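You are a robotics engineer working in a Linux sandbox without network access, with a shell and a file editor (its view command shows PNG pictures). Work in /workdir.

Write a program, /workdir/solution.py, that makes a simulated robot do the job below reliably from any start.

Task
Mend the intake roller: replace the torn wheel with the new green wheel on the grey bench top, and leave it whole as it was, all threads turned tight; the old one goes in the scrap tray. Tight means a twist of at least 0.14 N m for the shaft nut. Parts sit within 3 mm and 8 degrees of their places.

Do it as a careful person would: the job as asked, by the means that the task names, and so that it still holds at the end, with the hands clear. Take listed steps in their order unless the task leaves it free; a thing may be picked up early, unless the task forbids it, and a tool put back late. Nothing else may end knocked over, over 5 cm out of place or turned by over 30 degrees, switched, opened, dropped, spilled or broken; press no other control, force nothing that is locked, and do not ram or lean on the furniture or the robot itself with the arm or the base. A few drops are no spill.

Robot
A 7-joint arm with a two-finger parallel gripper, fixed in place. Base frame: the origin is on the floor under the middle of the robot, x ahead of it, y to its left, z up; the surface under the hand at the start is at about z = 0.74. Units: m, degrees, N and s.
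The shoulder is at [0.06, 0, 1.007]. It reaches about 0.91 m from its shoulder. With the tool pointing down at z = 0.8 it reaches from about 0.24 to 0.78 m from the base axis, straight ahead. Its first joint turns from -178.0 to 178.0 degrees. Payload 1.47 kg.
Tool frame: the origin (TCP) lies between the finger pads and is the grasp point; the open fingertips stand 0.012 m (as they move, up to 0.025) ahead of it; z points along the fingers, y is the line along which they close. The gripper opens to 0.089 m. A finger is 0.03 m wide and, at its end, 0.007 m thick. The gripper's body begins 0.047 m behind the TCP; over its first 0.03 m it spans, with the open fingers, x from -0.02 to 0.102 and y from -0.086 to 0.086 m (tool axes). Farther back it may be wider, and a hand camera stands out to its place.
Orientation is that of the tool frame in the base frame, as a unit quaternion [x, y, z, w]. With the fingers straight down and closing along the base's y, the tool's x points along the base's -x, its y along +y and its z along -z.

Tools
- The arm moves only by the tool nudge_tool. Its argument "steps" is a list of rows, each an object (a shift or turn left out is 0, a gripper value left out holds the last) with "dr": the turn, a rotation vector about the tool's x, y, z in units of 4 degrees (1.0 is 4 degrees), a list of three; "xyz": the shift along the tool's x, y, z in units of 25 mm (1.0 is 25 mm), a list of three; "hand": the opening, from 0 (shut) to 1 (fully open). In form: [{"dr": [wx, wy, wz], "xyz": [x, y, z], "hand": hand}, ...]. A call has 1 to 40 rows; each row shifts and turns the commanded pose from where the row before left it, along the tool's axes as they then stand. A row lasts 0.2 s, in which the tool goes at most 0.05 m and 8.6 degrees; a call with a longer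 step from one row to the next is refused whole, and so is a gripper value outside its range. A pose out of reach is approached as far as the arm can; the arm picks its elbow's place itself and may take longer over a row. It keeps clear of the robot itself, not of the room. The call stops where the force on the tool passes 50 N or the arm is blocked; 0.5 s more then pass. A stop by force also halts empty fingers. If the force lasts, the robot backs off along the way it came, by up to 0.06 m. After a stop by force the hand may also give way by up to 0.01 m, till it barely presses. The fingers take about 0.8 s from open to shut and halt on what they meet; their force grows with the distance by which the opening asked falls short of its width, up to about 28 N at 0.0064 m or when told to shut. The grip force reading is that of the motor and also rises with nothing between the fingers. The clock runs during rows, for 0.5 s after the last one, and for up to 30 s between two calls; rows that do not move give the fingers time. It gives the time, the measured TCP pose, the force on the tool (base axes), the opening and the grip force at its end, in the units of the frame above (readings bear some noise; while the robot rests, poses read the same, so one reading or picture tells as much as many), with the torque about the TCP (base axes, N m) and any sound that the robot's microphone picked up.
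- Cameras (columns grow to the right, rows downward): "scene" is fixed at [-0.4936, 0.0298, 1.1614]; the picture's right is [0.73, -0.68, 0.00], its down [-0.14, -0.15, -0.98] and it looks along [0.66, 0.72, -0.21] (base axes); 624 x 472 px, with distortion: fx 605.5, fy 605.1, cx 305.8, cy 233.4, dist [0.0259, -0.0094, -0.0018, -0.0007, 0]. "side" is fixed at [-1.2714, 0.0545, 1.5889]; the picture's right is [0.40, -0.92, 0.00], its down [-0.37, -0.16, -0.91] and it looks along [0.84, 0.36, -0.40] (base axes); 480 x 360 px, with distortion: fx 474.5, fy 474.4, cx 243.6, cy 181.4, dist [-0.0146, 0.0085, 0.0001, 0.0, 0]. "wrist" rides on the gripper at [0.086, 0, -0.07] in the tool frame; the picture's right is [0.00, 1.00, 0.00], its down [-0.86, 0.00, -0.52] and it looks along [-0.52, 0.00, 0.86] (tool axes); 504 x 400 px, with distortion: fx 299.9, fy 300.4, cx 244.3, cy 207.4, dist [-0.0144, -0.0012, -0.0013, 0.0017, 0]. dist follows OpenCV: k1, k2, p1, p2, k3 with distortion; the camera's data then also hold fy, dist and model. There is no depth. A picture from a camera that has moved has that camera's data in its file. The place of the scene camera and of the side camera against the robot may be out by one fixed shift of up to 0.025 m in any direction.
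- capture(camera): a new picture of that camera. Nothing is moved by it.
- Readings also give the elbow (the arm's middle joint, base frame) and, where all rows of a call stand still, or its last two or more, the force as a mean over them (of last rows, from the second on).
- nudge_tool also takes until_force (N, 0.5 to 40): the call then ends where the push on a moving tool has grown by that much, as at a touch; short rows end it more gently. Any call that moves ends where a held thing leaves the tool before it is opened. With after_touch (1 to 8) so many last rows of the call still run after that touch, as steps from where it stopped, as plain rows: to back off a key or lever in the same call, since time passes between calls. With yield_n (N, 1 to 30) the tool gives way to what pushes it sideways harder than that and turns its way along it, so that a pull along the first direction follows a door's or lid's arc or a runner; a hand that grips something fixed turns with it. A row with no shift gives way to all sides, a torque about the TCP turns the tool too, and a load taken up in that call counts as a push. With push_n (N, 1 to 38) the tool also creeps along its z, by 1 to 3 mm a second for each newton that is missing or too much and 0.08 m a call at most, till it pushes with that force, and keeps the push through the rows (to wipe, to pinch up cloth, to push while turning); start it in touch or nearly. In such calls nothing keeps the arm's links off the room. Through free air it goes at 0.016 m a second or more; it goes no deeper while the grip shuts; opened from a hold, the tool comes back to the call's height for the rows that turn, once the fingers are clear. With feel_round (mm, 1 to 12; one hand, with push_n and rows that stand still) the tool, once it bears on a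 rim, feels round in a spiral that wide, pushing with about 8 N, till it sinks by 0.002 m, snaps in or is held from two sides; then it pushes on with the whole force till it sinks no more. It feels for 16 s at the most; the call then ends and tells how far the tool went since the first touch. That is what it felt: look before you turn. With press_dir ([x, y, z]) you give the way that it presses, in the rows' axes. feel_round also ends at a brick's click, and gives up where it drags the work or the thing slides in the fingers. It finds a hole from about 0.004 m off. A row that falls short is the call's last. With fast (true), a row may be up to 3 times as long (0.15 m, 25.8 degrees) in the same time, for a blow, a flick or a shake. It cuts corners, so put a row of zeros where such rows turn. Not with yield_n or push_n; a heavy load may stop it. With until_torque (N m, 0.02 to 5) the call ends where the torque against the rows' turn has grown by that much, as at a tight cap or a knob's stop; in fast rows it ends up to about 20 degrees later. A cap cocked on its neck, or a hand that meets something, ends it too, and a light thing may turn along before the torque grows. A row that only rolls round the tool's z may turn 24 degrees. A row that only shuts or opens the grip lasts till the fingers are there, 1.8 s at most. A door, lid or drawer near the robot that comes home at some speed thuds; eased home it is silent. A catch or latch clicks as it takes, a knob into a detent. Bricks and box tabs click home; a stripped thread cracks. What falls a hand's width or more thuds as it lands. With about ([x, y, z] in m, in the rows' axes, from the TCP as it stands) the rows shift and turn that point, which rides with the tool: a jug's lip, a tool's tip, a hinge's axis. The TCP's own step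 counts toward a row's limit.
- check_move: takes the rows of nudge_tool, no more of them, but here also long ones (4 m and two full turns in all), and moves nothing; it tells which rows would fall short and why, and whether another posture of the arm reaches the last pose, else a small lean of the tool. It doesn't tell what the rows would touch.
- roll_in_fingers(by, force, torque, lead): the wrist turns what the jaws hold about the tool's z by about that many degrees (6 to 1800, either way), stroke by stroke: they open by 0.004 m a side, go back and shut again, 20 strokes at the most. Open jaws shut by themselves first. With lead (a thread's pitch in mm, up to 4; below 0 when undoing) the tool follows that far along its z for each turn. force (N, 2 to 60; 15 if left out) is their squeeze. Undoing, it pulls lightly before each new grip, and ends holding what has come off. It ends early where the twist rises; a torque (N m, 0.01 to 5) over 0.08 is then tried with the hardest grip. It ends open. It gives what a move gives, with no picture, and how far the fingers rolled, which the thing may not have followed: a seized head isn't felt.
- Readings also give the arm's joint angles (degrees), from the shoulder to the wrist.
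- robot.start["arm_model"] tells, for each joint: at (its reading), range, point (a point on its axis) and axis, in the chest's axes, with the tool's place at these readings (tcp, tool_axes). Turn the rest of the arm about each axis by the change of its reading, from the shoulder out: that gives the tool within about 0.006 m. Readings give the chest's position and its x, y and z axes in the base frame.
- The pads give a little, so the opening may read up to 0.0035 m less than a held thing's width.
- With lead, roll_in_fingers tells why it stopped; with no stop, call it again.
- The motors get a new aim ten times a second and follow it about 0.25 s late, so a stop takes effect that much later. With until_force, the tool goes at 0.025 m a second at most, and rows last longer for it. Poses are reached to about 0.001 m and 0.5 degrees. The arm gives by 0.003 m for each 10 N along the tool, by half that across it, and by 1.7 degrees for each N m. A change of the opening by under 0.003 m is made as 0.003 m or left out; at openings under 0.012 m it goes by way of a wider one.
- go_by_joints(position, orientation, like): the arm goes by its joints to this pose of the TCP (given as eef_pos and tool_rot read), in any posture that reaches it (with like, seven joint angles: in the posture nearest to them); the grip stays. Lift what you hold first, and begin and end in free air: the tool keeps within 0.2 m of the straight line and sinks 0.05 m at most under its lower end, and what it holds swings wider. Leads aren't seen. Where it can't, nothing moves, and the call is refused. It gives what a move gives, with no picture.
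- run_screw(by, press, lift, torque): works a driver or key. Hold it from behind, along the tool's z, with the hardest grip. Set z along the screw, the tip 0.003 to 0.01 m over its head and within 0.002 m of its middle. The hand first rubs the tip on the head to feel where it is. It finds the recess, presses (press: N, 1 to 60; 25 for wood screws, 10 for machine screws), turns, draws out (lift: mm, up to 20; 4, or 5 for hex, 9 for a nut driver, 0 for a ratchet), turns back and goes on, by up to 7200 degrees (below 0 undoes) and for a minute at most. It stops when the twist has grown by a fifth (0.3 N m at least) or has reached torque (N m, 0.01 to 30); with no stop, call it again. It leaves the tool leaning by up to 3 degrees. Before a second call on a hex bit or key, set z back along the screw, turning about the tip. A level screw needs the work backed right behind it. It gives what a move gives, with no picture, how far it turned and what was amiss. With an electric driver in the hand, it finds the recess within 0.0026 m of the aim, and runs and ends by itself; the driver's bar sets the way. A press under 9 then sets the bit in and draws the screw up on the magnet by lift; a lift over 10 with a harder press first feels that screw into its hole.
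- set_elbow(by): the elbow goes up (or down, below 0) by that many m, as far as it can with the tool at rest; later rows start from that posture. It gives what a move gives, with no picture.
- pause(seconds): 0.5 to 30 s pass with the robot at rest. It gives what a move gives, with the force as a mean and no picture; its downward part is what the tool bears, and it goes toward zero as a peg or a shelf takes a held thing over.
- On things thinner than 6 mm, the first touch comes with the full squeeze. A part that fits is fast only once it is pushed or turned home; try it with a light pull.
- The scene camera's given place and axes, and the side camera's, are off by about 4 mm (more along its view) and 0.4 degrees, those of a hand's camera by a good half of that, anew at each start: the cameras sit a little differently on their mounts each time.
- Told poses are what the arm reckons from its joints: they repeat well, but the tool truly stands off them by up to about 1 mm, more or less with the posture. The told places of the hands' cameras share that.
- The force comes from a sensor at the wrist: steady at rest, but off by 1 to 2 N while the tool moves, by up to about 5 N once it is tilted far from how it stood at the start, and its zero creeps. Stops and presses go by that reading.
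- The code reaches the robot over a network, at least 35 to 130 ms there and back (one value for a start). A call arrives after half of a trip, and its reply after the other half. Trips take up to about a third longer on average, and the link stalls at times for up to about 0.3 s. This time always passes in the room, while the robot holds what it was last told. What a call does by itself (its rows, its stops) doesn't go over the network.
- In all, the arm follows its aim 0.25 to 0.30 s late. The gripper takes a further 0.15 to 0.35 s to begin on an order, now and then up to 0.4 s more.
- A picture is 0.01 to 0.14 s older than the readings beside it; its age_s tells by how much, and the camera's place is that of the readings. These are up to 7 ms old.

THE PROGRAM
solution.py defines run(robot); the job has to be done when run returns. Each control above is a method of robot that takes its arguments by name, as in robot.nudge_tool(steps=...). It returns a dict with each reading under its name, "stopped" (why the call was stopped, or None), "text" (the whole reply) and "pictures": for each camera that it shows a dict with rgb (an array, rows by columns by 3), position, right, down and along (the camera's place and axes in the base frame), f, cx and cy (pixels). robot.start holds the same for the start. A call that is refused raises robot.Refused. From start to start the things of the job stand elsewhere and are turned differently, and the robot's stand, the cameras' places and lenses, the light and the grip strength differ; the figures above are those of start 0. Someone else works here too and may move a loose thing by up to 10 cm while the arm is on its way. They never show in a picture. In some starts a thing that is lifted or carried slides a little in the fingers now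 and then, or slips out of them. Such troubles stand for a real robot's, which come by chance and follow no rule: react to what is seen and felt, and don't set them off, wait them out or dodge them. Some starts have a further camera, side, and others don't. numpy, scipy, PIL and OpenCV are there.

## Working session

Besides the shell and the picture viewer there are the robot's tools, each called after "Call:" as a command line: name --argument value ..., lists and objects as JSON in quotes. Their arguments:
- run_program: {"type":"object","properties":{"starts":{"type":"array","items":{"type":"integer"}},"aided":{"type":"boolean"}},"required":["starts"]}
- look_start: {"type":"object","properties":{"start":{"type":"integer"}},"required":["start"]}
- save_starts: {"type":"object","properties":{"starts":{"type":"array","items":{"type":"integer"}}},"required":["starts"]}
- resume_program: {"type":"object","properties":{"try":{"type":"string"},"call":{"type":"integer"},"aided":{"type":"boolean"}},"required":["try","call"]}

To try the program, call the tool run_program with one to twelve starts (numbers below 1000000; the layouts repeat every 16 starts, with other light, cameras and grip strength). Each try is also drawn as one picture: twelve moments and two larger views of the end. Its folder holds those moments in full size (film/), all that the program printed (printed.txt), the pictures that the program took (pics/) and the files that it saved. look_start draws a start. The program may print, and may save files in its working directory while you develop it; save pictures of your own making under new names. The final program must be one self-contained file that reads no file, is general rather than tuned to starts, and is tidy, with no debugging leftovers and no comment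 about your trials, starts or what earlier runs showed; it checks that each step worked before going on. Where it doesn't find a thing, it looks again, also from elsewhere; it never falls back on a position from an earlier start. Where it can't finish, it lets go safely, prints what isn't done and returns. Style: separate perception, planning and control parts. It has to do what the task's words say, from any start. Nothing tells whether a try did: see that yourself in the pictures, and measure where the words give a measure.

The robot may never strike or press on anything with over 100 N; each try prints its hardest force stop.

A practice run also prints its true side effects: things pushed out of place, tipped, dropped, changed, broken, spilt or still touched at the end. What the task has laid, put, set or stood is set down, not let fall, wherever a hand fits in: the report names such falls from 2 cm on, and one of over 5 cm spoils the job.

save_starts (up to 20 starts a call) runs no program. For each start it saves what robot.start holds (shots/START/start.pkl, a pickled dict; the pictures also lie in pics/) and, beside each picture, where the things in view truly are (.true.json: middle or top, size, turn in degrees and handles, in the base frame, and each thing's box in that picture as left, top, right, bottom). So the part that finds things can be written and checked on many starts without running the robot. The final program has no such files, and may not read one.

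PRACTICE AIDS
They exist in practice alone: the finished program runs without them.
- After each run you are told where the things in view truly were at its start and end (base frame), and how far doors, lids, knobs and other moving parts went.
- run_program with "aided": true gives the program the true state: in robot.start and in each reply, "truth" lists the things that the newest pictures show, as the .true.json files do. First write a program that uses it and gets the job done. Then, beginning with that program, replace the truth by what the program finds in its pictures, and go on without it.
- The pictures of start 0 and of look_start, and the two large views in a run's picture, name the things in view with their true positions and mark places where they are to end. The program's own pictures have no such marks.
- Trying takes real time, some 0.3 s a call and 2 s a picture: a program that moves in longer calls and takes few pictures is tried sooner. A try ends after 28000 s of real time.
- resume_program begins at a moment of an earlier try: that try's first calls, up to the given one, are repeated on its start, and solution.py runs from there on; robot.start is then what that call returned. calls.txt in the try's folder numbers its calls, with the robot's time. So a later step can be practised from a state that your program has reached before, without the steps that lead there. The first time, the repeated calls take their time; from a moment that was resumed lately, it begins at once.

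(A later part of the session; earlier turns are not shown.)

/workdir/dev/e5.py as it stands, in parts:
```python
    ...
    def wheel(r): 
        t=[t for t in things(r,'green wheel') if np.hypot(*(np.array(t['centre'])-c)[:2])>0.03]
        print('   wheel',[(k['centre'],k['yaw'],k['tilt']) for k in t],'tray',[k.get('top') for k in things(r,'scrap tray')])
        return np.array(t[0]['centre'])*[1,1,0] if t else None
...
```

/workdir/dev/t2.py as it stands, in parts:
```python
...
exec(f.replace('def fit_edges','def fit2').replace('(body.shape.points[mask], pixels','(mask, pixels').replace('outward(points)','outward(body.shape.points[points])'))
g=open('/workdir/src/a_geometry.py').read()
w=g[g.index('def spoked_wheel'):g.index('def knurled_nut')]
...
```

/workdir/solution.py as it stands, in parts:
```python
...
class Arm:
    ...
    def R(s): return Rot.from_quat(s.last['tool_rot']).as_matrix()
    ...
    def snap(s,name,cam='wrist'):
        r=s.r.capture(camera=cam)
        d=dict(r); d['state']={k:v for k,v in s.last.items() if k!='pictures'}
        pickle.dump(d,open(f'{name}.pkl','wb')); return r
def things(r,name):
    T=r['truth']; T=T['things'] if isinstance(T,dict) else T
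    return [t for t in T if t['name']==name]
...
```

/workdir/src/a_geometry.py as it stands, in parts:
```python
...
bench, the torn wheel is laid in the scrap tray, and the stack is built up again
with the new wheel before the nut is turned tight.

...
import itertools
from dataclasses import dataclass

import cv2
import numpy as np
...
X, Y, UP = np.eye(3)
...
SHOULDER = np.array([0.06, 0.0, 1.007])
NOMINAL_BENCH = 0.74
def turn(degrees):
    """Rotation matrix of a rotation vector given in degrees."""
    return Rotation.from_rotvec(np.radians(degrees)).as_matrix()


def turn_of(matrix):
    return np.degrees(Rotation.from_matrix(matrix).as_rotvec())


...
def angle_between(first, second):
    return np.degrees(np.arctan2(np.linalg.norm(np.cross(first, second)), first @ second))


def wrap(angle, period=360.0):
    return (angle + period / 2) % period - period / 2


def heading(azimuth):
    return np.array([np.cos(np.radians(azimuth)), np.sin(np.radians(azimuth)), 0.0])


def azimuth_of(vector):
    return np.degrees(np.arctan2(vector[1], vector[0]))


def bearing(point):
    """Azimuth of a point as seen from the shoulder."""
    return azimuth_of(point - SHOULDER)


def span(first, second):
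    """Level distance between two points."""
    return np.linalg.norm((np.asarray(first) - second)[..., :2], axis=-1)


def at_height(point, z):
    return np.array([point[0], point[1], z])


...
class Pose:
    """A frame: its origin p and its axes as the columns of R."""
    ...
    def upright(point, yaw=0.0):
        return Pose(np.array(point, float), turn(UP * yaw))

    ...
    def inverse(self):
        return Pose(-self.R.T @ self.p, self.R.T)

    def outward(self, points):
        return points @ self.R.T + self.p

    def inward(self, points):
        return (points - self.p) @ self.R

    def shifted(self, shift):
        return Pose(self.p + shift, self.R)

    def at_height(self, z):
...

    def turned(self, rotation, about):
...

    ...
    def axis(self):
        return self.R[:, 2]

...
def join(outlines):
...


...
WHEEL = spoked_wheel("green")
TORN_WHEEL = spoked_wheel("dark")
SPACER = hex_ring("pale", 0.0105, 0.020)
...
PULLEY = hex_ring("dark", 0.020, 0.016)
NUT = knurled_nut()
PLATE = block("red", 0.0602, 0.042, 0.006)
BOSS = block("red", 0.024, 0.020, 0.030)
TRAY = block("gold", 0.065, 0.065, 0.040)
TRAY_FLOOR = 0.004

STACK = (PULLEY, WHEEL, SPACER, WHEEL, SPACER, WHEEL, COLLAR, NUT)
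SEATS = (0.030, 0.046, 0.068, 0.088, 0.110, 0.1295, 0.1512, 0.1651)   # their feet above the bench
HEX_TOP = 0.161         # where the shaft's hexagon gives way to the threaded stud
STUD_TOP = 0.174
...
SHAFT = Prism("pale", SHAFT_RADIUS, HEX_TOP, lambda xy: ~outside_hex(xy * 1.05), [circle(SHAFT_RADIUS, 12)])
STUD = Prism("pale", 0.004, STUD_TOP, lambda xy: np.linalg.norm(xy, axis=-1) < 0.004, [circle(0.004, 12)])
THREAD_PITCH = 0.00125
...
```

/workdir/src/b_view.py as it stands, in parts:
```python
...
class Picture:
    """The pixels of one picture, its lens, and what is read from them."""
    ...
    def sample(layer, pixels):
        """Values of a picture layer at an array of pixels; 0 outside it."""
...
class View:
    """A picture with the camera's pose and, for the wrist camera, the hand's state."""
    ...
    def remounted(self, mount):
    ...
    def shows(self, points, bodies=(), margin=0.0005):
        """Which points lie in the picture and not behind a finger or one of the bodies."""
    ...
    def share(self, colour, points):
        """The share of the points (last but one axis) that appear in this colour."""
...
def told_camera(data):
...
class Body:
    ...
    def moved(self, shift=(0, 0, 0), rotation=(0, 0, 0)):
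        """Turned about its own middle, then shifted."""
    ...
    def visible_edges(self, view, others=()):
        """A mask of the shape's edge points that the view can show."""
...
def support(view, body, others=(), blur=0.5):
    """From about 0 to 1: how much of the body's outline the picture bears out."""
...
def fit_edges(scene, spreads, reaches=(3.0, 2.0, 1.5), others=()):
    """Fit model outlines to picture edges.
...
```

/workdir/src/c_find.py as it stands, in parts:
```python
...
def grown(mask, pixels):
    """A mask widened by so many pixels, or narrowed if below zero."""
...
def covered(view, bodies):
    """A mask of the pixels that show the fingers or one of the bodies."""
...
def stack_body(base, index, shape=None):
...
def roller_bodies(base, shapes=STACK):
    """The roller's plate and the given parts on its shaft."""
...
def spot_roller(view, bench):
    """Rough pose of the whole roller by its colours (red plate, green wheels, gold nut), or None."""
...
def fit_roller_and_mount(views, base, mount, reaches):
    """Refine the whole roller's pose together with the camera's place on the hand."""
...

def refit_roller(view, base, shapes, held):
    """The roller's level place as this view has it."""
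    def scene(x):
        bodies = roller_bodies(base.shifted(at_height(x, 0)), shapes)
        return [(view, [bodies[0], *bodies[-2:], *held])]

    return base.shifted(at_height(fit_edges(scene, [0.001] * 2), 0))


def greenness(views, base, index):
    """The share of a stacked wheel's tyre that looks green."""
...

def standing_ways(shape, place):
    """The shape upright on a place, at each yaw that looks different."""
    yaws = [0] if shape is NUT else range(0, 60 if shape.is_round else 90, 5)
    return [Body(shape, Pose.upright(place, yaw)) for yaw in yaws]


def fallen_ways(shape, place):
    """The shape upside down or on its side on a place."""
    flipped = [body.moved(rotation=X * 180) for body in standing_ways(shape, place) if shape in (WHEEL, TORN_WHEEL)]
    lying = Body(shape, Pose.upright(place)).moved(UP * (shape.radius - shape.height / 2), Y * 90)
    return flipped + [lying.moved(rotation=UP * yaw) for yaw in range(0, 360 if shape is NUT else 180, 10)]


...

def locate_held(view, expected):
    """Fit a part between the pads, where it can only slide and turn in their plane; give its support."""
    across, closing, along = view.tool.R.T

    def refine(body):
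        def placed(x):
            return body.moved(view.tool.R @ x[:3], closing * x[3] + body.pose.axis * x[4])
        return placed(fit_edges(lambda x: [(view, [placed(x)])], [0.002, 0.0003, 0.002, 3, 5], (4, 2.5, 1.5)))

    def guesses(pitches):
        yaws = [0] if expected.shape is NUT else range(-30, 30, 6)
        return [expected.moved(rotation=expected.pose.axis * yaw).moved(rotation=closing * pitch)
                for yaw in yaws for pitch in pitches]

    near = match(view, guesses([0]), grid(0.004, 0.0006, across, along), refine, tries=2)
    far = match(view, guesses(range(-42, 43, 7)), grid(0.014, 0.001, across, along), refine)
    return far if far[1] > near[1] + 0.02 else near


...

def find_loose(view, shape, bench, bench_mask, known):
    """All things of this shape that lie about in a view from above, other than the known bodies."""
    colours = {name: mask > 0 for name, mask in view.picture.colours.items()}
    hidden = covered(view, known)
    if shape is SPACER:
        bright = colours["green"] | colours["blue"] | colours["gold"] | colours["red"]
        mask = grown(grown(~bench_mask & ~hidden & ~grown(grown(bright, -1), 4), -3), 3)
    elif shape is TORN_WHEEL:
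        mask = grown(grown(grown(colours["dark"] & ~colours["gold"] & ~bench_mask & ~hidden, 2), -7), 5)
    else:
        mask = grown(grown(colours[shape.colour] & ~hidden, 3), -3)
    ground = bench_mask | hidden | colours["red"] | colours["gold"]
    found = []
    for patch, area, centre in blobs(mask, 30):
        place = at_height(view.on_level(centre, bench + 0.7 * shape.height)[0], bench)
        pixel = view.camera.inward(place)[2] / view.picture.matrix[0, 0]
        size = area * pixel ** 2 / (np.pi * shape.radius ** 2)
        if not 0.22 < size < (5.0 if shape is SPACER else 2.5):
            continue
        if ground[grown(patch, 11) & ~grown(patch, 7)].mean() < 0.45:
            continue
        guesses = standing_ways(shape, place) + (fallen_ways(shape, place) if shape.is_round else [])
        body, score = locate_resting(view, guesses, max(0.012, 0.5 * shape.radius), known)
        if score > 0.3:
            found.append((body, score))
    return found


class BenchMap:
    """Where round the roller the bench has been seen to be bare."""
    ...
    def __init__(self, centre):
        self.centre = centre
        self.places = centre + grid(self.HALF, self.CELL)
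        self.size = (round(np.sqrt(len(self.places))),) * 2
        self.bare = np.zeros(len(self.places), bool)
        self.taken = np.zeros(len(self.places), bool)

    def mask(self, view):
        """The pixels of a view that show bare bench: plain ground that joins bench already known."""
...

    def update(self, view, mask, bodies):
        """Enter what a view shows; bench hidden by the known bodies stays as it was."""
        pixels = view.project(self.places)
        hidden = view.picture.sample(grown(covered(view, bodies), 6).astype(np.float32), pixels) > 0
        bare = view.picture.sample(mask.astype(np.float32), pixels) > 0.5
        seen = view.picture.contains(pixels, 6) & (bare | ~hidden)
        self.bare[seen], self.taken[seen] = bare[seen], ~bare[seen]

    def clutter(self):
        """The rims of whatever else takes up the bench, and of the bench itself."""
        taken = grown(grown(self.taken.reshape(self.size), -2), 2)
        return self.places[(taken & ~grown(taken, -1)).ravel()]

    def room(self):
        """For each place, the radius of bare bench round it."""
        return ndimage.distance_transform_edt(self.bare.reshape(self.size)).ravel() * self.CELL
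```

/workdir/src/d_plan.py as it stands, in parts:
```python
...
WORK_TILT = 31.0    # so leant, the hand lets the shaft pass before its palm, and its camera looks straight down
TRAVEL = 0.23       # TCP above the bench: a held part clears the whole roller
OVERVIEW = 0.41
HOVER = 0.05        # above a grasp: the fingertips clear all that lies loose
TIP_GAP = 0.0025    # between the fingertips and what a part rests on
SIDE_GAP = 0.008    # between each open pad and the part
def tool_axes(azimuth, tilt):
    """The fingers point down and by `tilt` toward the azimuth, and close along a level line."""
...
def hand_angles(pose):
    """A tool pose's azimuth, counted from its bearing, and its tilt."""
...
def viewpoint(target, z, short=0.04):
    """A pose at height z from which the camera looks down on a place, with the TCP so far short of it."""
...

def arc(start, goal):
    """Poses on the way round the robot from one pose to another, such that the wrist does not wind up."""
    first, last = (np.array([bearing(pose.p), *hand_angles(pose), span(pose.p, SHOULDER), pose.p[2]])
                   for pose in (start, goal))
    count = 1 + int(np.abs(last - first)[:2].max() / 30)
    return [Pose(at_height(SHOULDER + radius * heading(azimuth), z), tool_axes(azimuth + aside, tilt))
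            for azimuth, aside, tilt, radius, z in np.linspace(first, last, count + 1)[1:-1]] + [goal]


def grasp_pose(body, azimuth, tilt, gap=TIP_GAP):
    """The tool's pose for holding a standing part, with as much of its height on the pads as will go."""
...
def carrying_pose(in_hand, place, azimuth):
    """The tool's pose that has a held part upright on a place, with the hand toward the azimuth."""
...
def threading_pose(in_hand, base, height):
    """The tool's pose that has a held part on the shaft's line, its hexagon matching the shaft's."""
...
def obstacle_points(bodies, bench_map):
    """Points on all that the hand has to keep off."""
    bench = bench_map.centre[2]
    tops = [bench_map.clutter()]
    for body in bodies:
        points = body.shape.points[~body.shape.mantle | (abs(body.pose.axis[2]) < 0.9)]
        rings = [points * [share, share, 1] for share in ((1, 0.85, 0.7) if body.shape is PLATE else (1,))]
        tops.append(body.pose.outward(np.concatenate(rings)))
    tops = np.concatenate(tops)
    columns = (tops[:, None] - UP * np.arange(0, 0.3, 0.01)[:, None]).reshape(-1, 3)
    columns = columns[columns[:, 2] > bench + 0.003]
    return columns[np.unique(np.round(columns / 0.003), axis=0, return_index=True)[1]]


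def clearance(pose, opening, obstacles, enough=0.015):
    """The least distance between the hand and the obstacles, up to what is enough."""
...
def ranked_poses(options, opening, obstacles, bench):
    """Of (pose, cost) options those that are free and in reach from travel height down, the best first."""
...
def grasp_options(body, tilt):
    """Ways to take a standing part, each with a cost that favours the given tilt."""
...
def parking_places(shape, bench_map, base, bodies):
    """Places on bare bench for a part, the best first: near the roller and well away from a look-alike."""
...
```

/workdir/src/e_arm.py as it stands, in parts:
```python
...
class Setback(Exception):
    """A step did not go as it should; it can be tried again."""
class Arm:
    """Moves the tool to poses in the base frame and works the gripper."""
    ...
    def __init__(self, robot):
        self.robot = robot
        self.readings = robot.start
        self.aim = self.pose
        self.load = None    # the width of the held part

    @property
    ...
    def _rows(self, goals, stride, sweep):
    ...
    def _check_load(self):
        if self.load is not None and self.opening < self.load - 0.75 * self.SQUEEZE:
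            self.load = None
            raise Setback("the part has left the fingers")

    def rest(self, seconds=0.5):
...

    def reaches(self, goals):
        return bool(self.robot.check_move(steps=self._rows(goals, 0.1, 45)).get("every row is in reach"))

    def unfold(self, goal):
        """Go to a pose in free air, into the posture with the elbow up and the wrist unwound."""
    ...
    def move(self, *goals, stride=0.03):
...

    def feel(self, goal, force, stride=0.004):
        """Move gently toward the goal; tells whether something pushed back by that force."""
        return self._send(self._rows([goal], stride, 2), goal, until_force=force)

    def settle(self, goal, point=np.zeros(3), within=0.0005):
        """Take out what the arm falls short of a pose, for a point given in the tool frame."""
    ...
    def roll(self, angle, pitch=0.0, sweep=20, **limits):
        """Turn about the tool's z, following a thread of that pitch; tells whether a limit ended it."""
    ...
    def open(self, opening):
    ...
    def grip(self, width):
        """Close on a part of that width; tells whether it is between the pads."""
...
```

```bash
cd /workdir && python - <<'EOF'
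p='src/e_arm.py'; s=open(p).read()
s=s.replace('''        return bool(self.robot.check_move(steps=self._rows(goals, 0.1, 45)).get("every row is in reach"))
''','''        return "would fall short" not in self.robot.check_move(steps=self._rows(goals, 0.1, 45))
''')
s=s.replace('''    def reaches(self, goals):
''','''    def _legs(self, goal):
        """The way to a pose: straight up to the safe level, across, and straight down."""
        start, end = (pose.at_height(max(pose.p[2], self.safe_level)) for pose in (self.aim, goal))
        if span(start.p, end.p) < 0.004 and np.linalg.norm(turn_of(start.R.T @ end.R)) < 4:
            return [[goal]]
        return ([[start]] * int(start.p[2] > self.aim.p[2] + 0.003) + [arc(start, end)]
                + [[goal]] * int(end.p[2] > goal.p[2]))

    def reaches(self, goal):
        goals = list(itertools.chain(*self._legs(goal)))
''')
s=s.replace('''        self.load = None    # the width of the held part
''','''        self.safe_level = NOMINAL_BENCH + TRAVEL
        self.load = None    # the width of the held part
''')
s=s.replace('''    def feel(self''','''    def travel(self, goal):
        for leg in self._legs(goal):
            self.move(*leg)

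    def feel(self''')
open(p,'w').write(s)

p='src/c_find.py'; s=open(p).read()
a=s.index('    def clutter'); b=s.index('    def room')
s=s[:a]+'''    def clutter(self):
        """Points on whatever else takes up the bench, which is taken to rise steeply from its rim."""
        taken = grown(grown(self.taken.reshape(self.size), -2), 2).ravel()
        depth = ndimage.distance_transform_edt(~self.bare.reshape(self.size)).ravel() * self.CELL
        beyond_front_edge = span(self.places, SHOULDER) > 0.38
        return (self.places + UP * (0.02 + 2 * depth[:, None]))[taken & beyond_front_edge & (depth < 0.12)]

'''+s[b:]
s=s.replace('''def refit_roller(view, base, shapes, held):
    """The roller's level place as this view has it."""
    def scene(x):
        bodies = roller_bodies(base.shifted(at_height(x, 0)), shapes)
        return [(view, [bodies[0], *bodies[-2:], *held])]

    return base.shifted(at_height(fit_edges(scene, [0.001] * 2), 0))
''','''def refit_roller(view, base, shapes, held):
    """The roller's level place as this view has it."""
    def scene(x):
        bodies = roller_bodies(base.shifted(at_height(x, 0)), shapes)
        return [(view, [bodies[0], *bodies[-2:]])]

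    return base.shifted(at_height(fit_edges(scene, [0.001] * 2, others=[held, Body(SHAFT, base)]), 0))
''')
open(p,'w').write(s)

p='src/d_plan.py'; s=open(p).read()
s=s.replace("    tops = [bench_map.clutter()]\n","    tops = []\n")
s=s.replace('''    return columns[np.unique(np.round(columns / 0.003), axis=0, return_index=True)[1]]
''','''    thinned = columns[np.unique(np.round(columns / 0.003), axis=0, return_index=True)[1]]
    return np.concatenate([thinned, bench_map.clutter()])
''')
open(p,'w').write(s)
p='src/a_geometry.py'; s=open(p).read()
s=s.replace('''STACK = (PULLEY,''','''NAMES = ("pulley", "bottom wheel", "lower spacer", "middle wheel", "upper spacer", "top wheel", "collar", "nut")
STACK = (PULLEY,''')
open(p,'w').write(s)
EOF
cat > src/f_scout.py <<'EOF'


class Scout:
    """Takes the wrist camera to where it can see, and keeps track of the things of the job."""

    def __init__(self, arm):
        self.arm = arm
        self.mount = arm.pose.inverse() @ told_camera(arm.robot.start["pictures"]["wrist"])
        self.base = self.map = self.torn = None
        self.things = {}        # name: the body as last known
        self.missing = set()    # names of those that are no longer there
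        self.held = self.in_hand = None

    @property
    def bench(self):
        return self.base.p[2]

    def bodies(self, without=None):
        """The roller's frame and the things whose places are known."""
        self.follow_hand()
        return [Body(shape, self.base) for shape in (PLATE, BOSS, SHAFT, STUD)] + [
            body for name, body in self.things.items() if name != without and name not in self.missing]

    def obstacles(self, without):
        return obstacle_points(self.bodies(without), self.map)

    def on_shaft(self, name):
        return span(self.things[name].middle, self.base.p) < 0.005

    def attach(self, name, body):
        self.held, self.in_hand = name, self.arm.pose.inverse() @ body.pose
        self.follow_hand()

    def follow_hand(self):
        """Bring the held part's place up to date; it is missing once it has left the fingers."""
        if self.held:
            self.things[self.held] = Body(self.things[self.held].shape, self.arm.pose @ self.in_hand)
            if self.arm.load is None:
                self.missing.add(self.held)
                self.held = None

    def look(self):
        self.arm.rest()
        picture = Picture(self.arm.robot.capture(camera="wrist")["pictures"]["wrist"])
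        return View(picture, self.arm.pose @ self.mount, self.arm.pose, self.arm.opening)

    def survey(self, place, height=TRAVEL, short=0.04):
        """Look down on a place and enter what is seen in the map."""
        self.arm.travel(viewpoint(place, self.bench + height, short))
        view = self.look()
        self.map.update(view, self.bodies())
        return view

    def spot(self):
        """A view from above that shows the roller, and the roller's rough pose."""
        sightings = (spot_roller(View(Picture(data), told_camera(data)), NOMINAL_BENCH)
                     for data in self.arm.robot.start["pictures"].values())
        sweep = (SHOULDER + 0.62 * heading(azimuth) for azimuth in range(90, -121, -30))
        for place in itertools.chain((base.p for base in sightings if base), sweep):
            self.arm.unfold(viewpoint(place, NOMINAL_BENCH + OVERVIEW, 0.1))
            view = self.look()
            base = spot_roller(view, NOMINAL_BENCH)
            if base:
                return view, base
        raise Setback("it is not in sight")

    def measure_roller(self):
        """Find the roller, measure it and the camera's mount from several sides, and see which wheel is torn."""
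        overview, base = self.spot()
        base, self.mount = fit_roller_and_mount([overview], base, self.mount, (4, 3, 2))
        self.arm.travel(viewpoint(base.p, NOMINAL_BENCH + TRAVEL, 0.0))
        views = [self.look()]
        base, self.mount = fit_roller_and_mount([overview, *views], base, self.mount, (8, 5, 3, 2))
        for aside in (90, 0, -90):
            self.arm.travel(Pose(at_height(base.p, self.arm.safe_level), tool_axes(bearing(base.p) + aside, 0)))
            views.append(self.look())
        base, self.mount = fit_roller_and_mount(views, base, self.mount, (12, 8, 5, 3, 2, 1.5))
        views, bodies = [view.remounted(self.mount) for view in views], roller_bodies(base)
        if min(support(view, body, bodies) for view in views for body in (bodies[0], bodies[-1])) < 0.3:
            self.arm.travel(overview.tool)
            raise Setback("its pictures do not agree")
        self.torn = min((index for index, shape in enumerate(STACK) if shape is WHEEL),
                        key=lambda index: greenness(views, base, index))
        self.things = {name: stack_body(base, index, TORN_WHEEL if index == self.torn else None)
                       for index, name in enumerate(NAMES)}
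        self.base, self.map = base, BenchMap(base.p)
        self.arm.safe_level = self.bench + TRAVEL

    def take_stock(self):
        """Map the bench round the roller, and find the scrap tray and the new wheel."""
        views = [self.survey(self.base.p + aside * heading(bearing(self.base.p) + 90), OVERVIEW, 0.12)
                 for aside in (0.15, -0.2)]
        for name, shape in (("tray", TRAY), ("new wheel", WHEEL)):
            self.search(name, shape, self.base.p, views[::-1])
        self.map.note_fixtures(self.bodies())

    def find(self, name):
        """Look where a thing was last, and search for it if it is not there."""
        last = self.things[name]
        if name not in self.missing and self.on_shaft(name):
            return last
        view = self.survey(last.middle, short=0.07 + last.shape.radius)
        if name in self.missing or not self.confirm(name, last, view):
            self.search(name, last.shape, last.middle, [view])
        return self.things[name]

    def confirm(self, name, body, view, doubt=0.008):
        """Tell whether a view shows the thing at about that pose, and note what it shows."""
        others = self.bodies(name)
        found, score = locate_resting(view, turned_ways(body), doubt, others)
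        if score < 0.3 or not looks_right(view, found, others):
            self.missing.add(name)
            return False
        self.things[name] = found
        self.missing.discard(name)
        return True

    def search(self, name, shape, around, views):
        """Go through these views and then ever more round a place, till a closer look bears out a find."""
        self.missing.add(name)
        doubted = []
        for view in itertools.chain(views, (self.survey(*stop) for stop in search_route(around))):
            finds = find_loose(view, shape, self.map, self.bodies())
            for body, _ in sorted(finds, key=lambda find: span(find[0].middle, around) - find[1]):
                if sum(span(body.middle, place) < 0.01 for place in doubted) < 2:
                    closer = self.survey(body.middle, short=0.07 + shape.radius)
                    if self.confirm(name, body, closer, max(0.008, 0.5 * shape.radius)):
                        return
                    doubted.append(body.middle)
        raise Setback(f"the {name} is not in sight")
EOF
cat > src/g_job.py <<'EOF'


# ======================================================================
# The job
# ======================================================================

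class Mender:
    """The steps of the repair. Each can be begun anew from whatever state a setback has left."""
    STROKE = 250.0      # of the wrist on the nut, between two grips
    TIGHT = 0.22        # N m; the task asks for 0.14 at least

    def __init__(self, robot):
        self.arm = Arm(robot)
        self.scout = Scout(self.arm)

    def steps(self):
        """The steps in their order, each as (description, action)."""
        yield "find the roller", self.scout.measure_roller
        yield "find the scrap tray and the new wheel", self.scout.take_stock
        torn = self.scout.torn
        for name in reversed(NAMES[torn + 1:]):
            yield f"take off the {name}", partial(self.remove, name)
        yield "lay the torn wheel in the scrap tray", partial(self.scrap, NAMES[torn])
        for index, name in enumerate(["new wheel", *NAMES[torn + 1:-1]], torn):
            yield f"put on the {name}", partial(self.fit, name, index)
        yield "screw the nut on tight", self.fasten
        yield "check the roller", self.check_roller

    def holds(self, name):
        self.scout.follow_hand()
        return self.scout.held == name

    def choose(self, options, name):
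        """The best of some (pose, cost) options for the open hand round a part, or None."""
        opening = self.scout.things[name].shape.width + 2 * SIDE_GAP
        poses = ranked_poses(options, opening, self.scout.obstacles(name), self.scout.bench)
        return next(filter(self.arm.reaches, poses[:25]), None)

    def lower(self, goal, force=5.0, stride=0.004):
        """Feel straight down to a pose; tells whether it was reached. One stop alone may be the sensor's noise."""
        return any(not self.arm.feel(goal, force, stride) or self.arm.pose.p[2] < goal.p[2] + 0.002 for _ in range(2))

    def land(self, goal, slack=0.005):
        """Lower the held part till it bears on something; tells whether that was at the goal's height."""
        if not self.lower(goal.shifted(UP * slack)):
            return False
        touched = self.arm.feel(goal.shifted(-UP * slack), 3.5, 0.0012)
        if touched and self.arm.pose.p[2] > goal.p[2] + 0.001:
            touched = self.arm.feel(goal.shifted(-UP * slack), 3.5, 0.0012)
        return touched

    def close_on(self, name, grasp):
        """Go down round a part with the open hand and grip it."""
        body = self.scout.things[name]
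        if self.lower(grasp.shifted(UP * 0.001)):
            self.arm.settle(grasp, within=0.0007)
            if self.arm.grip(body.shape.width):
                aside = self.arm.pose.inward(body.middle)[1]
                return self.scout.attach(name, body.moved(-aside * self.arm.pose.R[:, 1]))
        self.scout.missing.add(name)
        self.arm.open(body.shape.width + 2 * SIDE_GAP)
        raise Setback(f"the fingers did not close on the {name}")

    def release(self, name, body):
        """Let go of a part that now rests as this body, and draw the hand up."""
        self.scout.held = None
        self.scout.things[name] = body
        self.arm.open(body.shape.width + 2 * SIDE_GAP)
        self.arm.move(self.arm.aim.shifted(UP * HOVER), stride=0.01)

    def inspect(self, view):
        """Measure how the held part sits in the fingers; tells whether the view showed it clearly."""
        self.scout.follow_hand()
        if not self.scout.held:
            raise Setback("the part has left the fingers")
        body, score = locate_held(view, self.scout.things[self.scout.held])
        if score > 0.3:
            self.scout.attach(self.scout.held, body)
        return score > 0.3

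    def take(self, name):
        """Get hold of a part that has just been found."""
        if not self.scout.on_shaft(name):
            self.pick_up(name)
        elif name == "nut":
            self.unscrew()
        else:
            self.draw_off(name)

    def pick_up(self, name):
        body = self.scout.things[name]
        grasp = self.choose(grasp_options(body, 0 if body.shape is NUT else WORK_TILT), name)
        if grasp is None:
            raise Setback(f"the hand cannot get at the {name}")
        self.arm.open(body.shape.width + 2 * SIDE_GAP)
        self.arm.travel(grasp.shifted(UP * HOVER))
        if not self.scout.confirm(name, body, self.scout.look()):
            raise Setback(f"the {name} is no longer where it was")
        grasp = grasp.shifted(self.scout.things[name].middle - body.middle)
        self.arm.settle(grasp.shifted(UP * HOVER), within=0.003)
        self.close_on(name, grasp)
        self.arm.move(self.arm.aim.shifted(UP * HOVER), stride=0.01)

    def draw_off(self, name):
        body = self.scout.things[name]
        grasp = grasp_pose(body, bearing(body.pose.p), WORK_TILT)
        self.arm.open(body.shape.width + 2 * SIDE_GAP)
        self.arm.travel(grasp.at_height(self.arm.safe_level))
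        self.close_on(name, grasp)
        clear = self.arm.aim.shifted(UP * (self.scout.bench + STUD_TOP + 0.004 - body.pose.p[2]))
        if all(self.arm.feel(clear, 12, 0.005) for _ in range(3)):
            self.land(grasp)
            self.release(name, body)
            raise Setback(f"the {name} binds on the shaft")

    def nut_grasp(self, height, aside):
        """The hand upright round the nut, whose foot is at that height above the bench."""
        base = self.scout.base
        return grasp_pose(Body(NUT, base.shifted(UP * height)), bearing(base.p) + aside, 0, TIP_GAP + 0.001)

    def regrip_nut(self, height, aside):
        """Open, roll the wrist back to that side, and grip the nut anew."""
        grasp = self.nut_grasp(height, aside)
        self.scout.held = None
        self.scout.things["nut"] = Body(NUT, self.scout.base.shifted(UP * height))
        self.arm.open(NUT.width + 0.01)
        self.arm.roll(hand_angles(self.arm.aim)[0] - aside)
        self.close_on("nut", grasp)

    def nut_is_caught(self):
        """Tell by a light pull whether the held nut is on its thread."""
        goal = self.arm.aim.shifted(UP * 0.005)
        return self.arm.feel(goal, 4, 0.0012) and self.arm.pose.p[2] < goal.p[2] - 0.002

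    def unscrew(self):
        height = self.scout.things["nut"].pose.p[2] - self.scout.bench
        grasp = self.nut_grasp(height, -self.STROKE / 2)
        self.arm.open(NUT.width + 2 * SIDE_GAP)
        self.arm.travel(grasp.at_height(self.arm.safe_level))
        self.close_on("nut", grasp)
        while height < STUD_TOP + 0.001:
            self.arm.roll(-self.STROKE, THREAD_PITCH)
            height += THREAD_PITCH * self.STROKE / 360
            if height > STUD_TOP - 0.004 and not self.nut_is_caught():
                return
            self.regrip_nut(height, -self.STROKE / 2)
        self.arm.open(NUT.width + 2 * SIDE_GAP)
        raise Setback("the nut has not come off its thread")

    def set_down(self, name, places):
        """Set the held part upright on the first of these places that the hand can get at."""
        shape = self.scout.things[name].shape
        for place in places:
            pose = self.choose([(carrying_pose(self.scout.in_hand, place, bearing(place) + aside), 0)
                                for aside in range(-130, 131, 10)], name)
            if pose:
                break
        else:
            raise Setback(f"there is no room for the {name}")
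        self.arm.travel(pose.shifted(UP * HOVER))
        self.inspect(self.scout.look())
        pose = carrying_pose(self.scout.in_hand, place, azimuth_of(pose.R[:, 1]) + 90)
        self.arm.move(pose.shifted(UP * HOVER))
        if not self.land(pose):
            raise Setback(f"the {name} did not come to rest where it should")
        self.release(name, Body(shape, pose @ self.scout.in_hand))
        if not self.scout.confirm(name, self.scout.things[name], self.scout.look()):
            raise Setback(f"the {name} is not seen where it was set down")

    def park(self, name):
        def places():
            return parking_places(self.scout.things[name].shape, self.scout.map, self.scout.base,
                                  self.scout.bodies(name))

        self.scout.survey((places() or [self.scout.base.p])[0], short=0.1)
        self.set_down(name, places())

    def remove(self, name):
        if not self.holds(name):
            self.scout.find(name)
            if not self.scout.on_shaft(name):
                return
            self.take(name)
        self.park(name)

    def scrap(self, name):
        if not self.holds(name):
            if lies_in(self.scout.find(name), self.scout.things["tray"]):
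                return
            self.take(name)
        self.set_down(name, [self.scout.find("tray").pose.p + UP * TRAY_FLOOR])

    def bring_to_shaft(self, name, index):
        """Look at the held part and the roller together; gives the roller's pose as seen there."""
        view = self.scout.survey(self.scout.base.p, short=0.08)
        clear = self.inspect(view)
        seated = threading_pose(self.scout.in_hand, self.scout.base, SEATS[index] + 0.003)
        opening = self.scout.things[name].shape.width
        if not clear or clearance(seated, opening, self.scout.obstacles(name)) < 0.001 or not self.arm.reaches(seated):
            self.park(name)
            raise Setback(f"the {name} needs a new grip")
        return refit_roller(view, self.scout.base, STACK[:index], self.scout.things[name])

    def fit(self, name, index):
        if not self.holds(name):
            self.scout.find(name)
            if self.scout.on_shaft(name) and self.scout.things[name].pose.p[2] < self.scout.bench + SEATS[index] + 0.002:
                return
            self.take(name)
        base = self.bring_to_shaft(name, index)
        pose_at = partial(threading_pose, self.scout.in_hand, base)
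        self.arm.travel(pose_at(STUD_TOP + 0.01))
        self.arm.settle(pose_at(STUD_TOP + 0.01), self.scout.in_hand.p, 0.001)
        if not self.lower(pose_at(HEX_TOP + 0.003)) or not self.enter_hexagon(pose_at):
            self.arm.feel(self.arm.aim.at_height(pose_at(STUD_TOP + 0.01).p[2]), 15, 0.005)
            raise Setback(f"the {name} does not go over the shaft")
        self.lower(pose_at(SEATS[index] + 0.005), 10, 0.005)
        if not self.land(pose_at(SEATS[index])):
            self.arm.feel(self.arm.aim.at_height(pose_at(STUD_TOP + 0.01).p[2]), 15, 0.005)
            raise Setback(f"the {name} did not reach its seat")
        self.release(name, stack_body(self.scout.base, index))

    def enter_hexagon(self, pose_at):
        """Get the held part's bore from the stud onto the hexagon, trying a little to each side if it catches."""
        for shift, twist in ((0 * X, 0), (0 * X, 0), (X, 2), (-X, -2), (Y, -2), (-Y, 2)):
            above, inside = (pose_at(HEX_TOP + depth).turned(turn(UP * twist), self.scout.base.p).shifted(0.0008 * shift)
                             for depth in (0.002, -0.0075))
            self.arm.move(above)
            self.arm.settle(above, self.scout.in_hand.p)
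            if self.lower(inside, 7, 0.0012):
                return True
        return False

    def start_nut(self):
        """Set the held nut on the stud and give it its first turns; gives its height then."""
        view = self.scout.survey(self.scout.base.p, short=0.08)
        if not self.inspect(view) or angle_between(self.scout.in_hand.axis, -UP) > 8:
            self.park("nut")
            raise Setback("the nut needs a new grip")
        base = self.scout.base
        above = carrying_pose(self.scout.in_hand, base.p + UP * (STUD_TOP + 0.004), bearing(base.p) + self.STROKE / 2)
        self.arm.travel(above.shifted(UP * 0.01))
        self.lower(above)
        self.arm.settle(above, self.scout.in_hand.p)
        if not self.arm.feel(above.shifted(-UP * 0.012), 3.5, 0.001):
            raise Setback("the nut did not meet the stud")
        start = self.arm.aim
        self.arm.move(*[start.turned(turn(-UP * angle), base.p).shifted(-UP * THREAD_PITCH * angle / 360)
                        for angle in np.linspace(0, self.STROKE, 11)[1:]])
        height = self.arm.pose.outward(self.scout.in_hand.p)[2] - self.scout.bench
        if not self.nut_is_caught():
            raise Setback("the nut has not caught its thread")
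        return height

    def fasten(self):
        if not self.holds("nut"):
            self.scout.find("nut")
            if not self.scout.on_shaft("nut"):
                self.take("nut")
        height = self.start_nut() if self.holds("nut") else self.scout.things["nut"].pose.p[2] - self.scout.bench
        for _ in range(14):
            self.regrip_nut(height, self.STROKE / 2)
            if self.arm.roll(self.STROKE, THREAD_PITCH, until_torque=0.1) and self.tighten(height):
                return self.release("nut", stack_body(self.scout.base, len(STACK) - 1))
            height = max(height - THREAD_PITCH * self.STROKE / 360, SEATS[-1])
        self.arm.open(NUT.width + 2 * SIDE_GAP)
        raise Setback("the nut does not come tight")

    def tighten(self, height):
        """Turn the nut on by small steps; tells whether it came tight."""
        self.regrip_nut(height, 30)
        twists = []
        while len(twists) < 35 and sum(twist >= self.TIGHT for twist in twists) < 3:
            self.arm.roll(2, sweep=2)
            twists.append(self.arm.twist)
        return len(twists) < 35

    def check_roller(self):
        view = self.scout.survey(self.scout.base.p, TRAVEL + 0.03, 0.13)


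def run(robot):
    mender = Mender(robot)
    for description, action in mender.steps():
        for _ in range(6):
            try:
                action()
                break
            except (Setback, robot.Refused) as setback:
                print(f"Trying to {description}: {setback}.")
        else:
            print(f"Not done: {description}, and all that follows it.")
            return
    print("The roller is mended.")
EOF
python - <<'EOF'
p='/workdir/src/a_geometry.py'; s=open(p).read()
s=s.replace("from dataclasses import dataclass\n","from dataclasses import dataclass\nfrom functools import partial\n")
open(p,'w').write(s)
p='/workdir/src/d_plan.py'; s=open(p).read()
s=s.replace('''def arc(start''','''def search_route(around):
    """Places and heights from which to look for a thing that was last near this place."""
    ahead, aside = heading(bearing(around)), heading(bearing(around) + 90)
    near = [(around + 0.12 * step, TRAVEL) for step in (-ahead, aside, ahead, -aside)]
    return near + [(around + 0.25 * step, OVERVIEW) for step in (-aside, 0 * aside, aside)]


def arc(start''')
open(p,'w').write(s)
p='/workdir/src/c_find.py'; s=open(p).read()
s=s.replace('''def fallen_ways(shape, place):''','''def turned_ways(body):
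    """A resting body, turned on the spot to each yaw that looks different."""
    if body.shape is NUT or abs(body.pose.axis[2]) < 0.9:
        return [body]
    return [body.moved(rotation=UP * yaw) for yaw in range(0, 60 if body.shape.is_round else 90, 5)]


def fallen_ways(shape, place):''')
a=s.index('def standing_ways'); b=s.index('def turned_ways')
s=s[:a]+s[b:]
s=s.replace("standing_ways(shape, place)","turned_ways(Body(shape, Pose.upright(place)))")
s=s.replace('''def locate_held(view''','''def looks_right(view, body, others):
    """Tell whether a fitted body shows in its own colour."""
    points = body.shape.points - 0.0015 * body.shape.normals
    return view.share(body.shape.colour, body.pose.outward(points[body.visible_edges(view, others)])) > 0.4


def lies_in(body, tray):
    return bool((np.abs(tray.pose.inward(body.middle)) < [0.05, 0.05, TRAY.height]).all())


def locate_held(view''')
s=s.replace('''def find_loose(view, shape, bench, bench_mask, known):''','''def find_loose(view, shape, bench_map, known):''')
s=s.replace('''    hidden = covered(view, known)
    if shape is SPACER''','''    bench, bench_mask, hidden = bench_map.centre[2], bench_map.mask(view), covered(view, known)
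    if shape is SPACER''')
s=s.replace('''        if not 0.22 < size < (5.0 if shape is SPACER else 2.5):''','''        if not 0.22 < size < (5.0 if shape is SPACER else 2.5) or bench_map.is_fixture(place):''')
s=s.replace('''    def update(self, view, mask, bodies):''','''    def update(self, view, bodies):''').replace("view.picture.sample(mask.astype(np.float32), pixels) > 0.5","view.picture.sample(self.mask(view).astype(np.float32), pixels) > 0.5")
s=s.replace('''        self.taken = np.zeros(len(self.places), bool)
''','''        self.taken = np.zeros(len(self.places), bool)
        self.fixtures = np.zeros(len(self.places), bool)
''')
s=s.replace('''    def clutter(self):''','''    def note_fixtures(self, bodies):
        """Take all that is not bare now, other than these bodies, as no part of the job."""
        for body in bodies:
            self.taken &= span(self.places, body.middle) > body.shape.radius + 0.02
        self.fixtures = self.taken.copy()

    def is_fixture(self, place):
        return self.fixtures[span(self.places, place) < 0.012].mean() > 0.9

    def clutter(self):''')
s=s.replace("        self.bare[seen], self.taken[seen] = bare[seen], ~bare[seen]\n","        self.bare[seen], self.taken[seen] = bare[seen], ~bare[seen]\n        self.fixtures &= ~self.bare\n")
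open(p,'w').write(s)
EOF
cat > dev/wrap.py <<'EOF'


# ---- dev wrapper ----
import pickle, builtins, traceback, time as _time
np.set_printoptions(precision=1, suppress=True, linewidth=220)
_LOG = open("log.txt", "w", buffering=1)
_S = {"n": 0, "t": 0, "v": 0, "truth": None}
def _log(*a): _LOG.write(" ".join(map(str, a)) + "\n")
def print(*a):
    _log("!!", *a); builtins.print(f"[{_S['n']} t{_S['t']:.0f} v{_S['v']}]", *a)
_SHAPES = {v: k for k, v in globals().items() if isinstance(v, Prism)}
def _b(b): return None if b is None else f"{_SHAPES[b.shape]} mid {b.middle*1000} yaw {b.pose.yaw:.1f} tilt {angle_between(b.pose.axis, UP):.1f}"
def _pk(b): return (_SHAPES[b.shape], b.pose.p, b.pose.R)
class _Robot:
    def __init__(s, r): s._r = r; s.start = r.start; s.Refused = r.Refused
    def __getattr__(s, name):
        def call(**kw):
            r = getattr(s._r, name)(**kw); _S["n"] += 1
            if "eef_pos" in r:
                _S["t"] = r["t"]
                P = Pose(np.array(r["eef_pos"]), Rotation.from_quat(r["tool_rot"]).as_matrix())
                extra = {k: v for k, v in r.items() if k not in ("stopped", "text", "t", "eef_pos", "tool_rot", "force", "mean force", "ft_torque", "opening", "finger_force", "joint angles", "elbow", "chest position", "chest axes", "pictures", "truth")}
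                _log(f"   #{_S['n']} t{r['t']} {name[:5]} n{len(kw.get('steps', []))}", *[f"{k[6:7]}{v}" for k, v in kw.items() if k.startswith("until")], P.p * 1000, np.array(hand_angles(P)), "F", r["force"], "Tz", r["ft_torque"][2], "op", round(r["opening"] * 1000, 1), r["finger_force"], (r["stopped"] or "")[11:75], extra or "")
            elif name == "check_move" and "would fall short" in r: _log("   check", r["would fall short"][:150])
            if name == "capture": _S["last"] = r
            return r
        return call
def _trace(cls, names):
    for n in names:
        def make(f, n):
            def g(self, *a, **k):
                _log(">", n, *[x for x in a if isinstance(x, (str, int))]); r = f(self, *a, **k)
                if isinstance(r, (bool, np.bool_)): _log("<", n, r)
                return r
            return g
        if hasattr(cls, n): setattr(cls, n, make(getattr(cls, n), n))
_trace(Mender, [n for n in vars(Mender) if callable(getattr(Mender, n)) and n not in ("__init__", "steps", "holds", "lower", "nut_grasp", "choose")])
_trace(Scout, ["find", "search", "confirm", "measure_roller", "take_stock"])
_look = Scout.look
def _look2(self):
    v = _look(self); _S["v"] += 1; r = _S["last"]
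    d = {"pictures": r["pictures"], "state": {k: x for k, x in self.arm.readings.items() if k not in ("pictures", "truth")}, "truth": r.get("truth"), "mount": (self.mount.p, self.mount.R),
         "base": self.base and (self.base.p, self.base.R), "things": {n: _pk(b) for n, b in self.things.items()}, "missing": set(self.missing), "held": self.held, "in_hand": self.in_hand and (self.in_hand.p, self.in_hand.R),
         "map": self.map and tuple(np.packbits(x) for x in (self.map.bare, self.map.taken, self.map.fixtures))}
    pickle.dump(d, open(f"v{_S['v']}.pkl", "wb")); _log(f"  VIEW v{_S['v']}")
    return v
Scout.look = _look2
def _truth(b):
    T = _S["last"].get("truth")
    if not T or b is None: return ""
    t = min(T, key=lambda t: np.linalg.norm(np.array(t.get("centre", t.get("top"))) - b.middle))
    return f"TRUE {t['name']} d {(b.middle - t.get('centre', t.get('top'))) * 1000} dyaw {wrap(b.pose.yaw - t['yaw'], 60):.1f} tilt {t.get('tilt')}"
def _spy(f):
    def g(view, *a, **k):
        r = f(view, *a, **k)
        if f.__name__ == "locate_held" and r[0] is not None: _log("  held", _b(r[0]), f"s{r[1]:.2f} slid", (r[0].middle - a[0].middle) @ view.tool.R * 1000, turn_of(r[0].pose.R @ a[0].pose.R.T) @ view.tool.R, _truth(r[0]))
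        elif f.__name__ == "refit_roller": _log("  refit", (r.p - a[0].p) * 1000)
        else: _log("  rest", _b(r[0]), f"s{r[1]:.2f}", _truth(r[0]))
        return r
    return g
locate_held, locate_resting, refit_roller = map(_spy, (locate_held, locate_resting, refit_roller))
_run = run
def run(robot):
    try: _run(_Robot(robot))
    except Exception: print(traceback.format_exc()[-900:])
EOF
cat > dev/mk.sh <<'EOF'
cd /workdir; cat src/*.py > solution.py; [ "$1" = clean ] || cat dev/wrap.py >> solution.py; [ -n "$2" ] && cat $2 >> solution.py; (cd /tmp && python -c "exec(open('/workdir/solution.py').read())") && wc -l solution.py
EOF
sh dev/mk.sh; df -h /workdir | tail -1
```

```text
1515 solution.py
/dev/vda        252G  1.7G   80G   2% /
```

Call:
run_program --starts '[0,8,13]' --aided true

```text
start 0: the program ran to its end; ended at 373 s after 231 calls; force stops 0; side effects: none; picture: runs/008_start0/film.png
truly, at the start (base frame, m): roller pulley middle [0.018, 0.665, 0.778], turned 0.0 degrees; green wheel middle [0.018, 0.665, 0.797], turned 0.0 degrees; hex spacer middle [0.018, 0.665, 0.818], turned 0.0 degrees; green wheel middle [0.164, 0.619, 0.751], turned 108.0 degrees; hex spacer middle [0.018, 0.665, 0.86], turned 0.0 degrees; green wheel middle [0.018, 0.665, 0.88], turned 0.0 degrees; shaft collar middle [0.018, 0.665, 0.897], turned 0.0 degrees; shaft nut middle [0.018, 0.665, 0.912], turned 0.0 degrees; torn wheel middle [0.018, 0.665, 0.839], turned 0.0 degrees; scrap tray top [0.353, 0.672, 0.744], turned -6.0 degrees
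truly, at the end (base frame, m): roller pulley middle [0.018, 0.665, 0.778], turned 0.0 degrees; green wheel middle [0.018, 0.665, 0.797], turned 0.0 degrees; hex spacer middle [0.018, 0.665, 0.818], turned 0.0 degrees; green wheel middle [0.164, 0.619, 0.751], turned 108.0 degrees; hex spacer middle [0.208, 0.51, 0.75], turned -20.0 degrees; green wheel middle [-0.008, 0.451, 0.751], turned 5.0 degrees; shaft collar middle [-0.053, 0.536, 0.746], turned 8.0 degrees; shaft nut middle [0.117, 0.51, 0.747], turned -46.0 degrees; torn wheel middle [0.352, 0.672, 0.755], turned -7.0 degrees; scrap tray top [0.353, 0.672, 0.744], turned -6.0 degrees; intake roller leaflet middle [-0.092, 0.891, 0.873], turned 5.0 degrees; scrap tray middle [0.353, 0.672, 0.76], turned -6.0 degrees
[209 t349 v24] Trying to lay the torn wheel in the scrap tray: the middle wheel is not seen where it was set down.
[219 t362 v27] Trying to lay the torn wheel in the scrap tray: the hand cannot get at the middle wheel.
[222 t365 v28] Trying to lay the torn wheel in the scrap tray: the hand cannot get at the middle wheel.
[225 t367 v29] Trying to lay the torn wheel in the scrap tray: the hand cannot get at the middle wheel.
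[228 t370 v30] Trying to lay the torn wheel in the scrap tray: the hand cannot get at the middle wheel.
[231 t372 v31] Trying to lay the torn wheel in the scrap tray: the hand cannot get at the middle wheel.
[231 t372 v31] Not done: lay the torn wheel in the scrap tray, and all that follows it.

start 8: the program ran to its end; ended at 438 s after 289 calls; force stops 0; side effects: none; picture: runs/008_start8/film.png
truly, at the start (base frame, m): roller pulley middle [0.483, 0.458, 0.778], turned -45.0 degrees; green wheel middle [0.483, 0.458, 0.797], turned -45.0 degrees; hex spacer middle [0.483, 0.458, 0.818], turned -45.0 degrees; green wheel middle [0.53, 0.541, 0.751], turned -51.0 degrees; hex spacer middle [0.483, 0.458, 0.86], turned -45.0 degrees; green wheel middle [0.483, 0.458, 0.88], turned -45.0 degrees; shaft collar middle [0.483, 0.458, 0.897], turned -45.0 degrees; shaft nut middle [0.483, 0.458, 0.912], turned -45.0 degrees; torn wheel middle [0.483, 0.458, 0.839], turned -45.0 degrees; scrap tray top [0.605, 0.304, 0.744], turned 76.0 degrees
truly, at the end (base frame, m): roller pulley middle [0.483, 0.458, 0.778], turned -45.0 degrees; green wheel middle [0.483, 0.458, 0.797], turned -45.0 degrees; hex spacer middle [0.483, 0.458, 0.818], turned -45.0 degrees; green wheel middle [0.53, 0.541, 0.751], turned -51.0 degrees; hex spacer middle [0.312, 0.323, 0.75], turned -41.0 degrees; green wheel middle [0.427, 0.273, 0.751], turned -55.0 degrees; shaft collar middle [0.338, 0.528, 0.746], turned -30.0 degrees; shaft nut middle [0.322, 0.44, 0.747], turned -69.0 degrees; torn wheel middle [0.644, 0.293, 0.755], turned -102.0 degrees; scrap tray top [0.609, 0.303, 0.744], turned 73.0 degrees; scrap tray middle [0.609, 0.303, 0.76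], turned 73.0 degrees
[203 t336 v24] Trying to lay the torn wheel in the scrap tray: the middle wheel is not seen where it was set down.
[225 t360 v30] Trying to lay the torn wheel in the scrap tray: the middle wheel is no longer where it was.
[247 t387 v33] Trying to lay the torn wheel in the scrap tray: the fingers did not close on the middle wheel.
[267 t412 v36] Trying to lay the torn wheel in the scrap tray: the fingers did not close on the middle wheel.
[286 t435 v42] Trying to lay the torn wheel in the scrap tray: the hand cannot get at the middle wheel.
[289 t438 v43] Trying to lay the torn wheel in the scrap tray: the hand cannot get at the middle wheel.
[289 t438 v43] Not done: lay the torn wheel in the scrap tray, and all that follows it.

start 13: the program ran to its end; ended at 321 s after 203 calls; force stops 0; side effects: ir torn is still touched; picture: runs/008_start13/film.png
truly, at the start (base frame, m): roller pulley middle [0.387, -0.553, 0.778], turned -135.0 degrees; green wheel middle [0.387, -0.553, 0.797], turned -135.0 degrees; hex spacer middle [0.387, -0.553, 0.818], turned -135.0 degrees; green wheel middle [0.395, -0.707, 0.751], turned 88.0 degrees; hex spacer middle [0.387, -0.553, 0.86], turned -135.0 degrees; green wheel middle [0.387, -0.553, 0.88], turned -135.0 degrees; shaft collar middle [0.387, -0.553, 0.897], turned -135.0 degrees; shaft nut middle [0.387, -0.553, 0.912], turned -135.0 degrees; torn wheel middle [0.387, -0.553, 0.839], turned -135.0 degrees
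truly, at the end (base frame, m): roller pulley middle [0.387, -0.553, 0.778], turned -135.0 degrees; green wheel middle [0.387, -0.553, 0.797], turned -135.0 degrees; hex spacer middle [0.387, -0.553, 0.818], turned -135.0 degrees; green wheel middle [0.395, -0.707, 0.751], turned 88.0 degrees; hex spacer middle [0.227, -0.423, 0.75], turned -144.0 degrees; green wheel middle [0.351, -0.354, 0.751], turned -126.0 degrees; shaft collar middle [0.482, -0.428, 0.746], turned -121.0 degrees; shaft nut middle [0.243, -0.51, 0.747], turned 179.0 degrees; torn wheel middle [0.129, -0.568, 0.952], turned -159.0 degrees; scrap tray top [0.147, -0.718, 0.744], turned -117.0 degrees; scrap tray middle [0.147, -0.718, 0.76], turned -117.0 degrees
[188 t309 v22] Trying to lay the torn wheel in the scrap tray: there is no room for the middle wheel.
[191 t311 v23] Trying to lay the torn wheel in the scrap tray: there is no room for the middle wheel.
[194 t314 v24] Trying to lay the torn wheel in the scrap tray: there is no room for the middle wheel.
[197 t316 v25] Trying to lay the torn wheel in the scrap tray: there is no room for the middle wheel.
[200 t318 v26] Trying to lay the torn wheel in the scrap tray: there is no room for the middle wheel.
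[203 t320 v27] Trying to lay the torn wheel in the scrap tray: there is no room for the middle wheel.
[203 t320 v27] Not done: lay the torn wheel in the scrap tray, and all that follows it.
```

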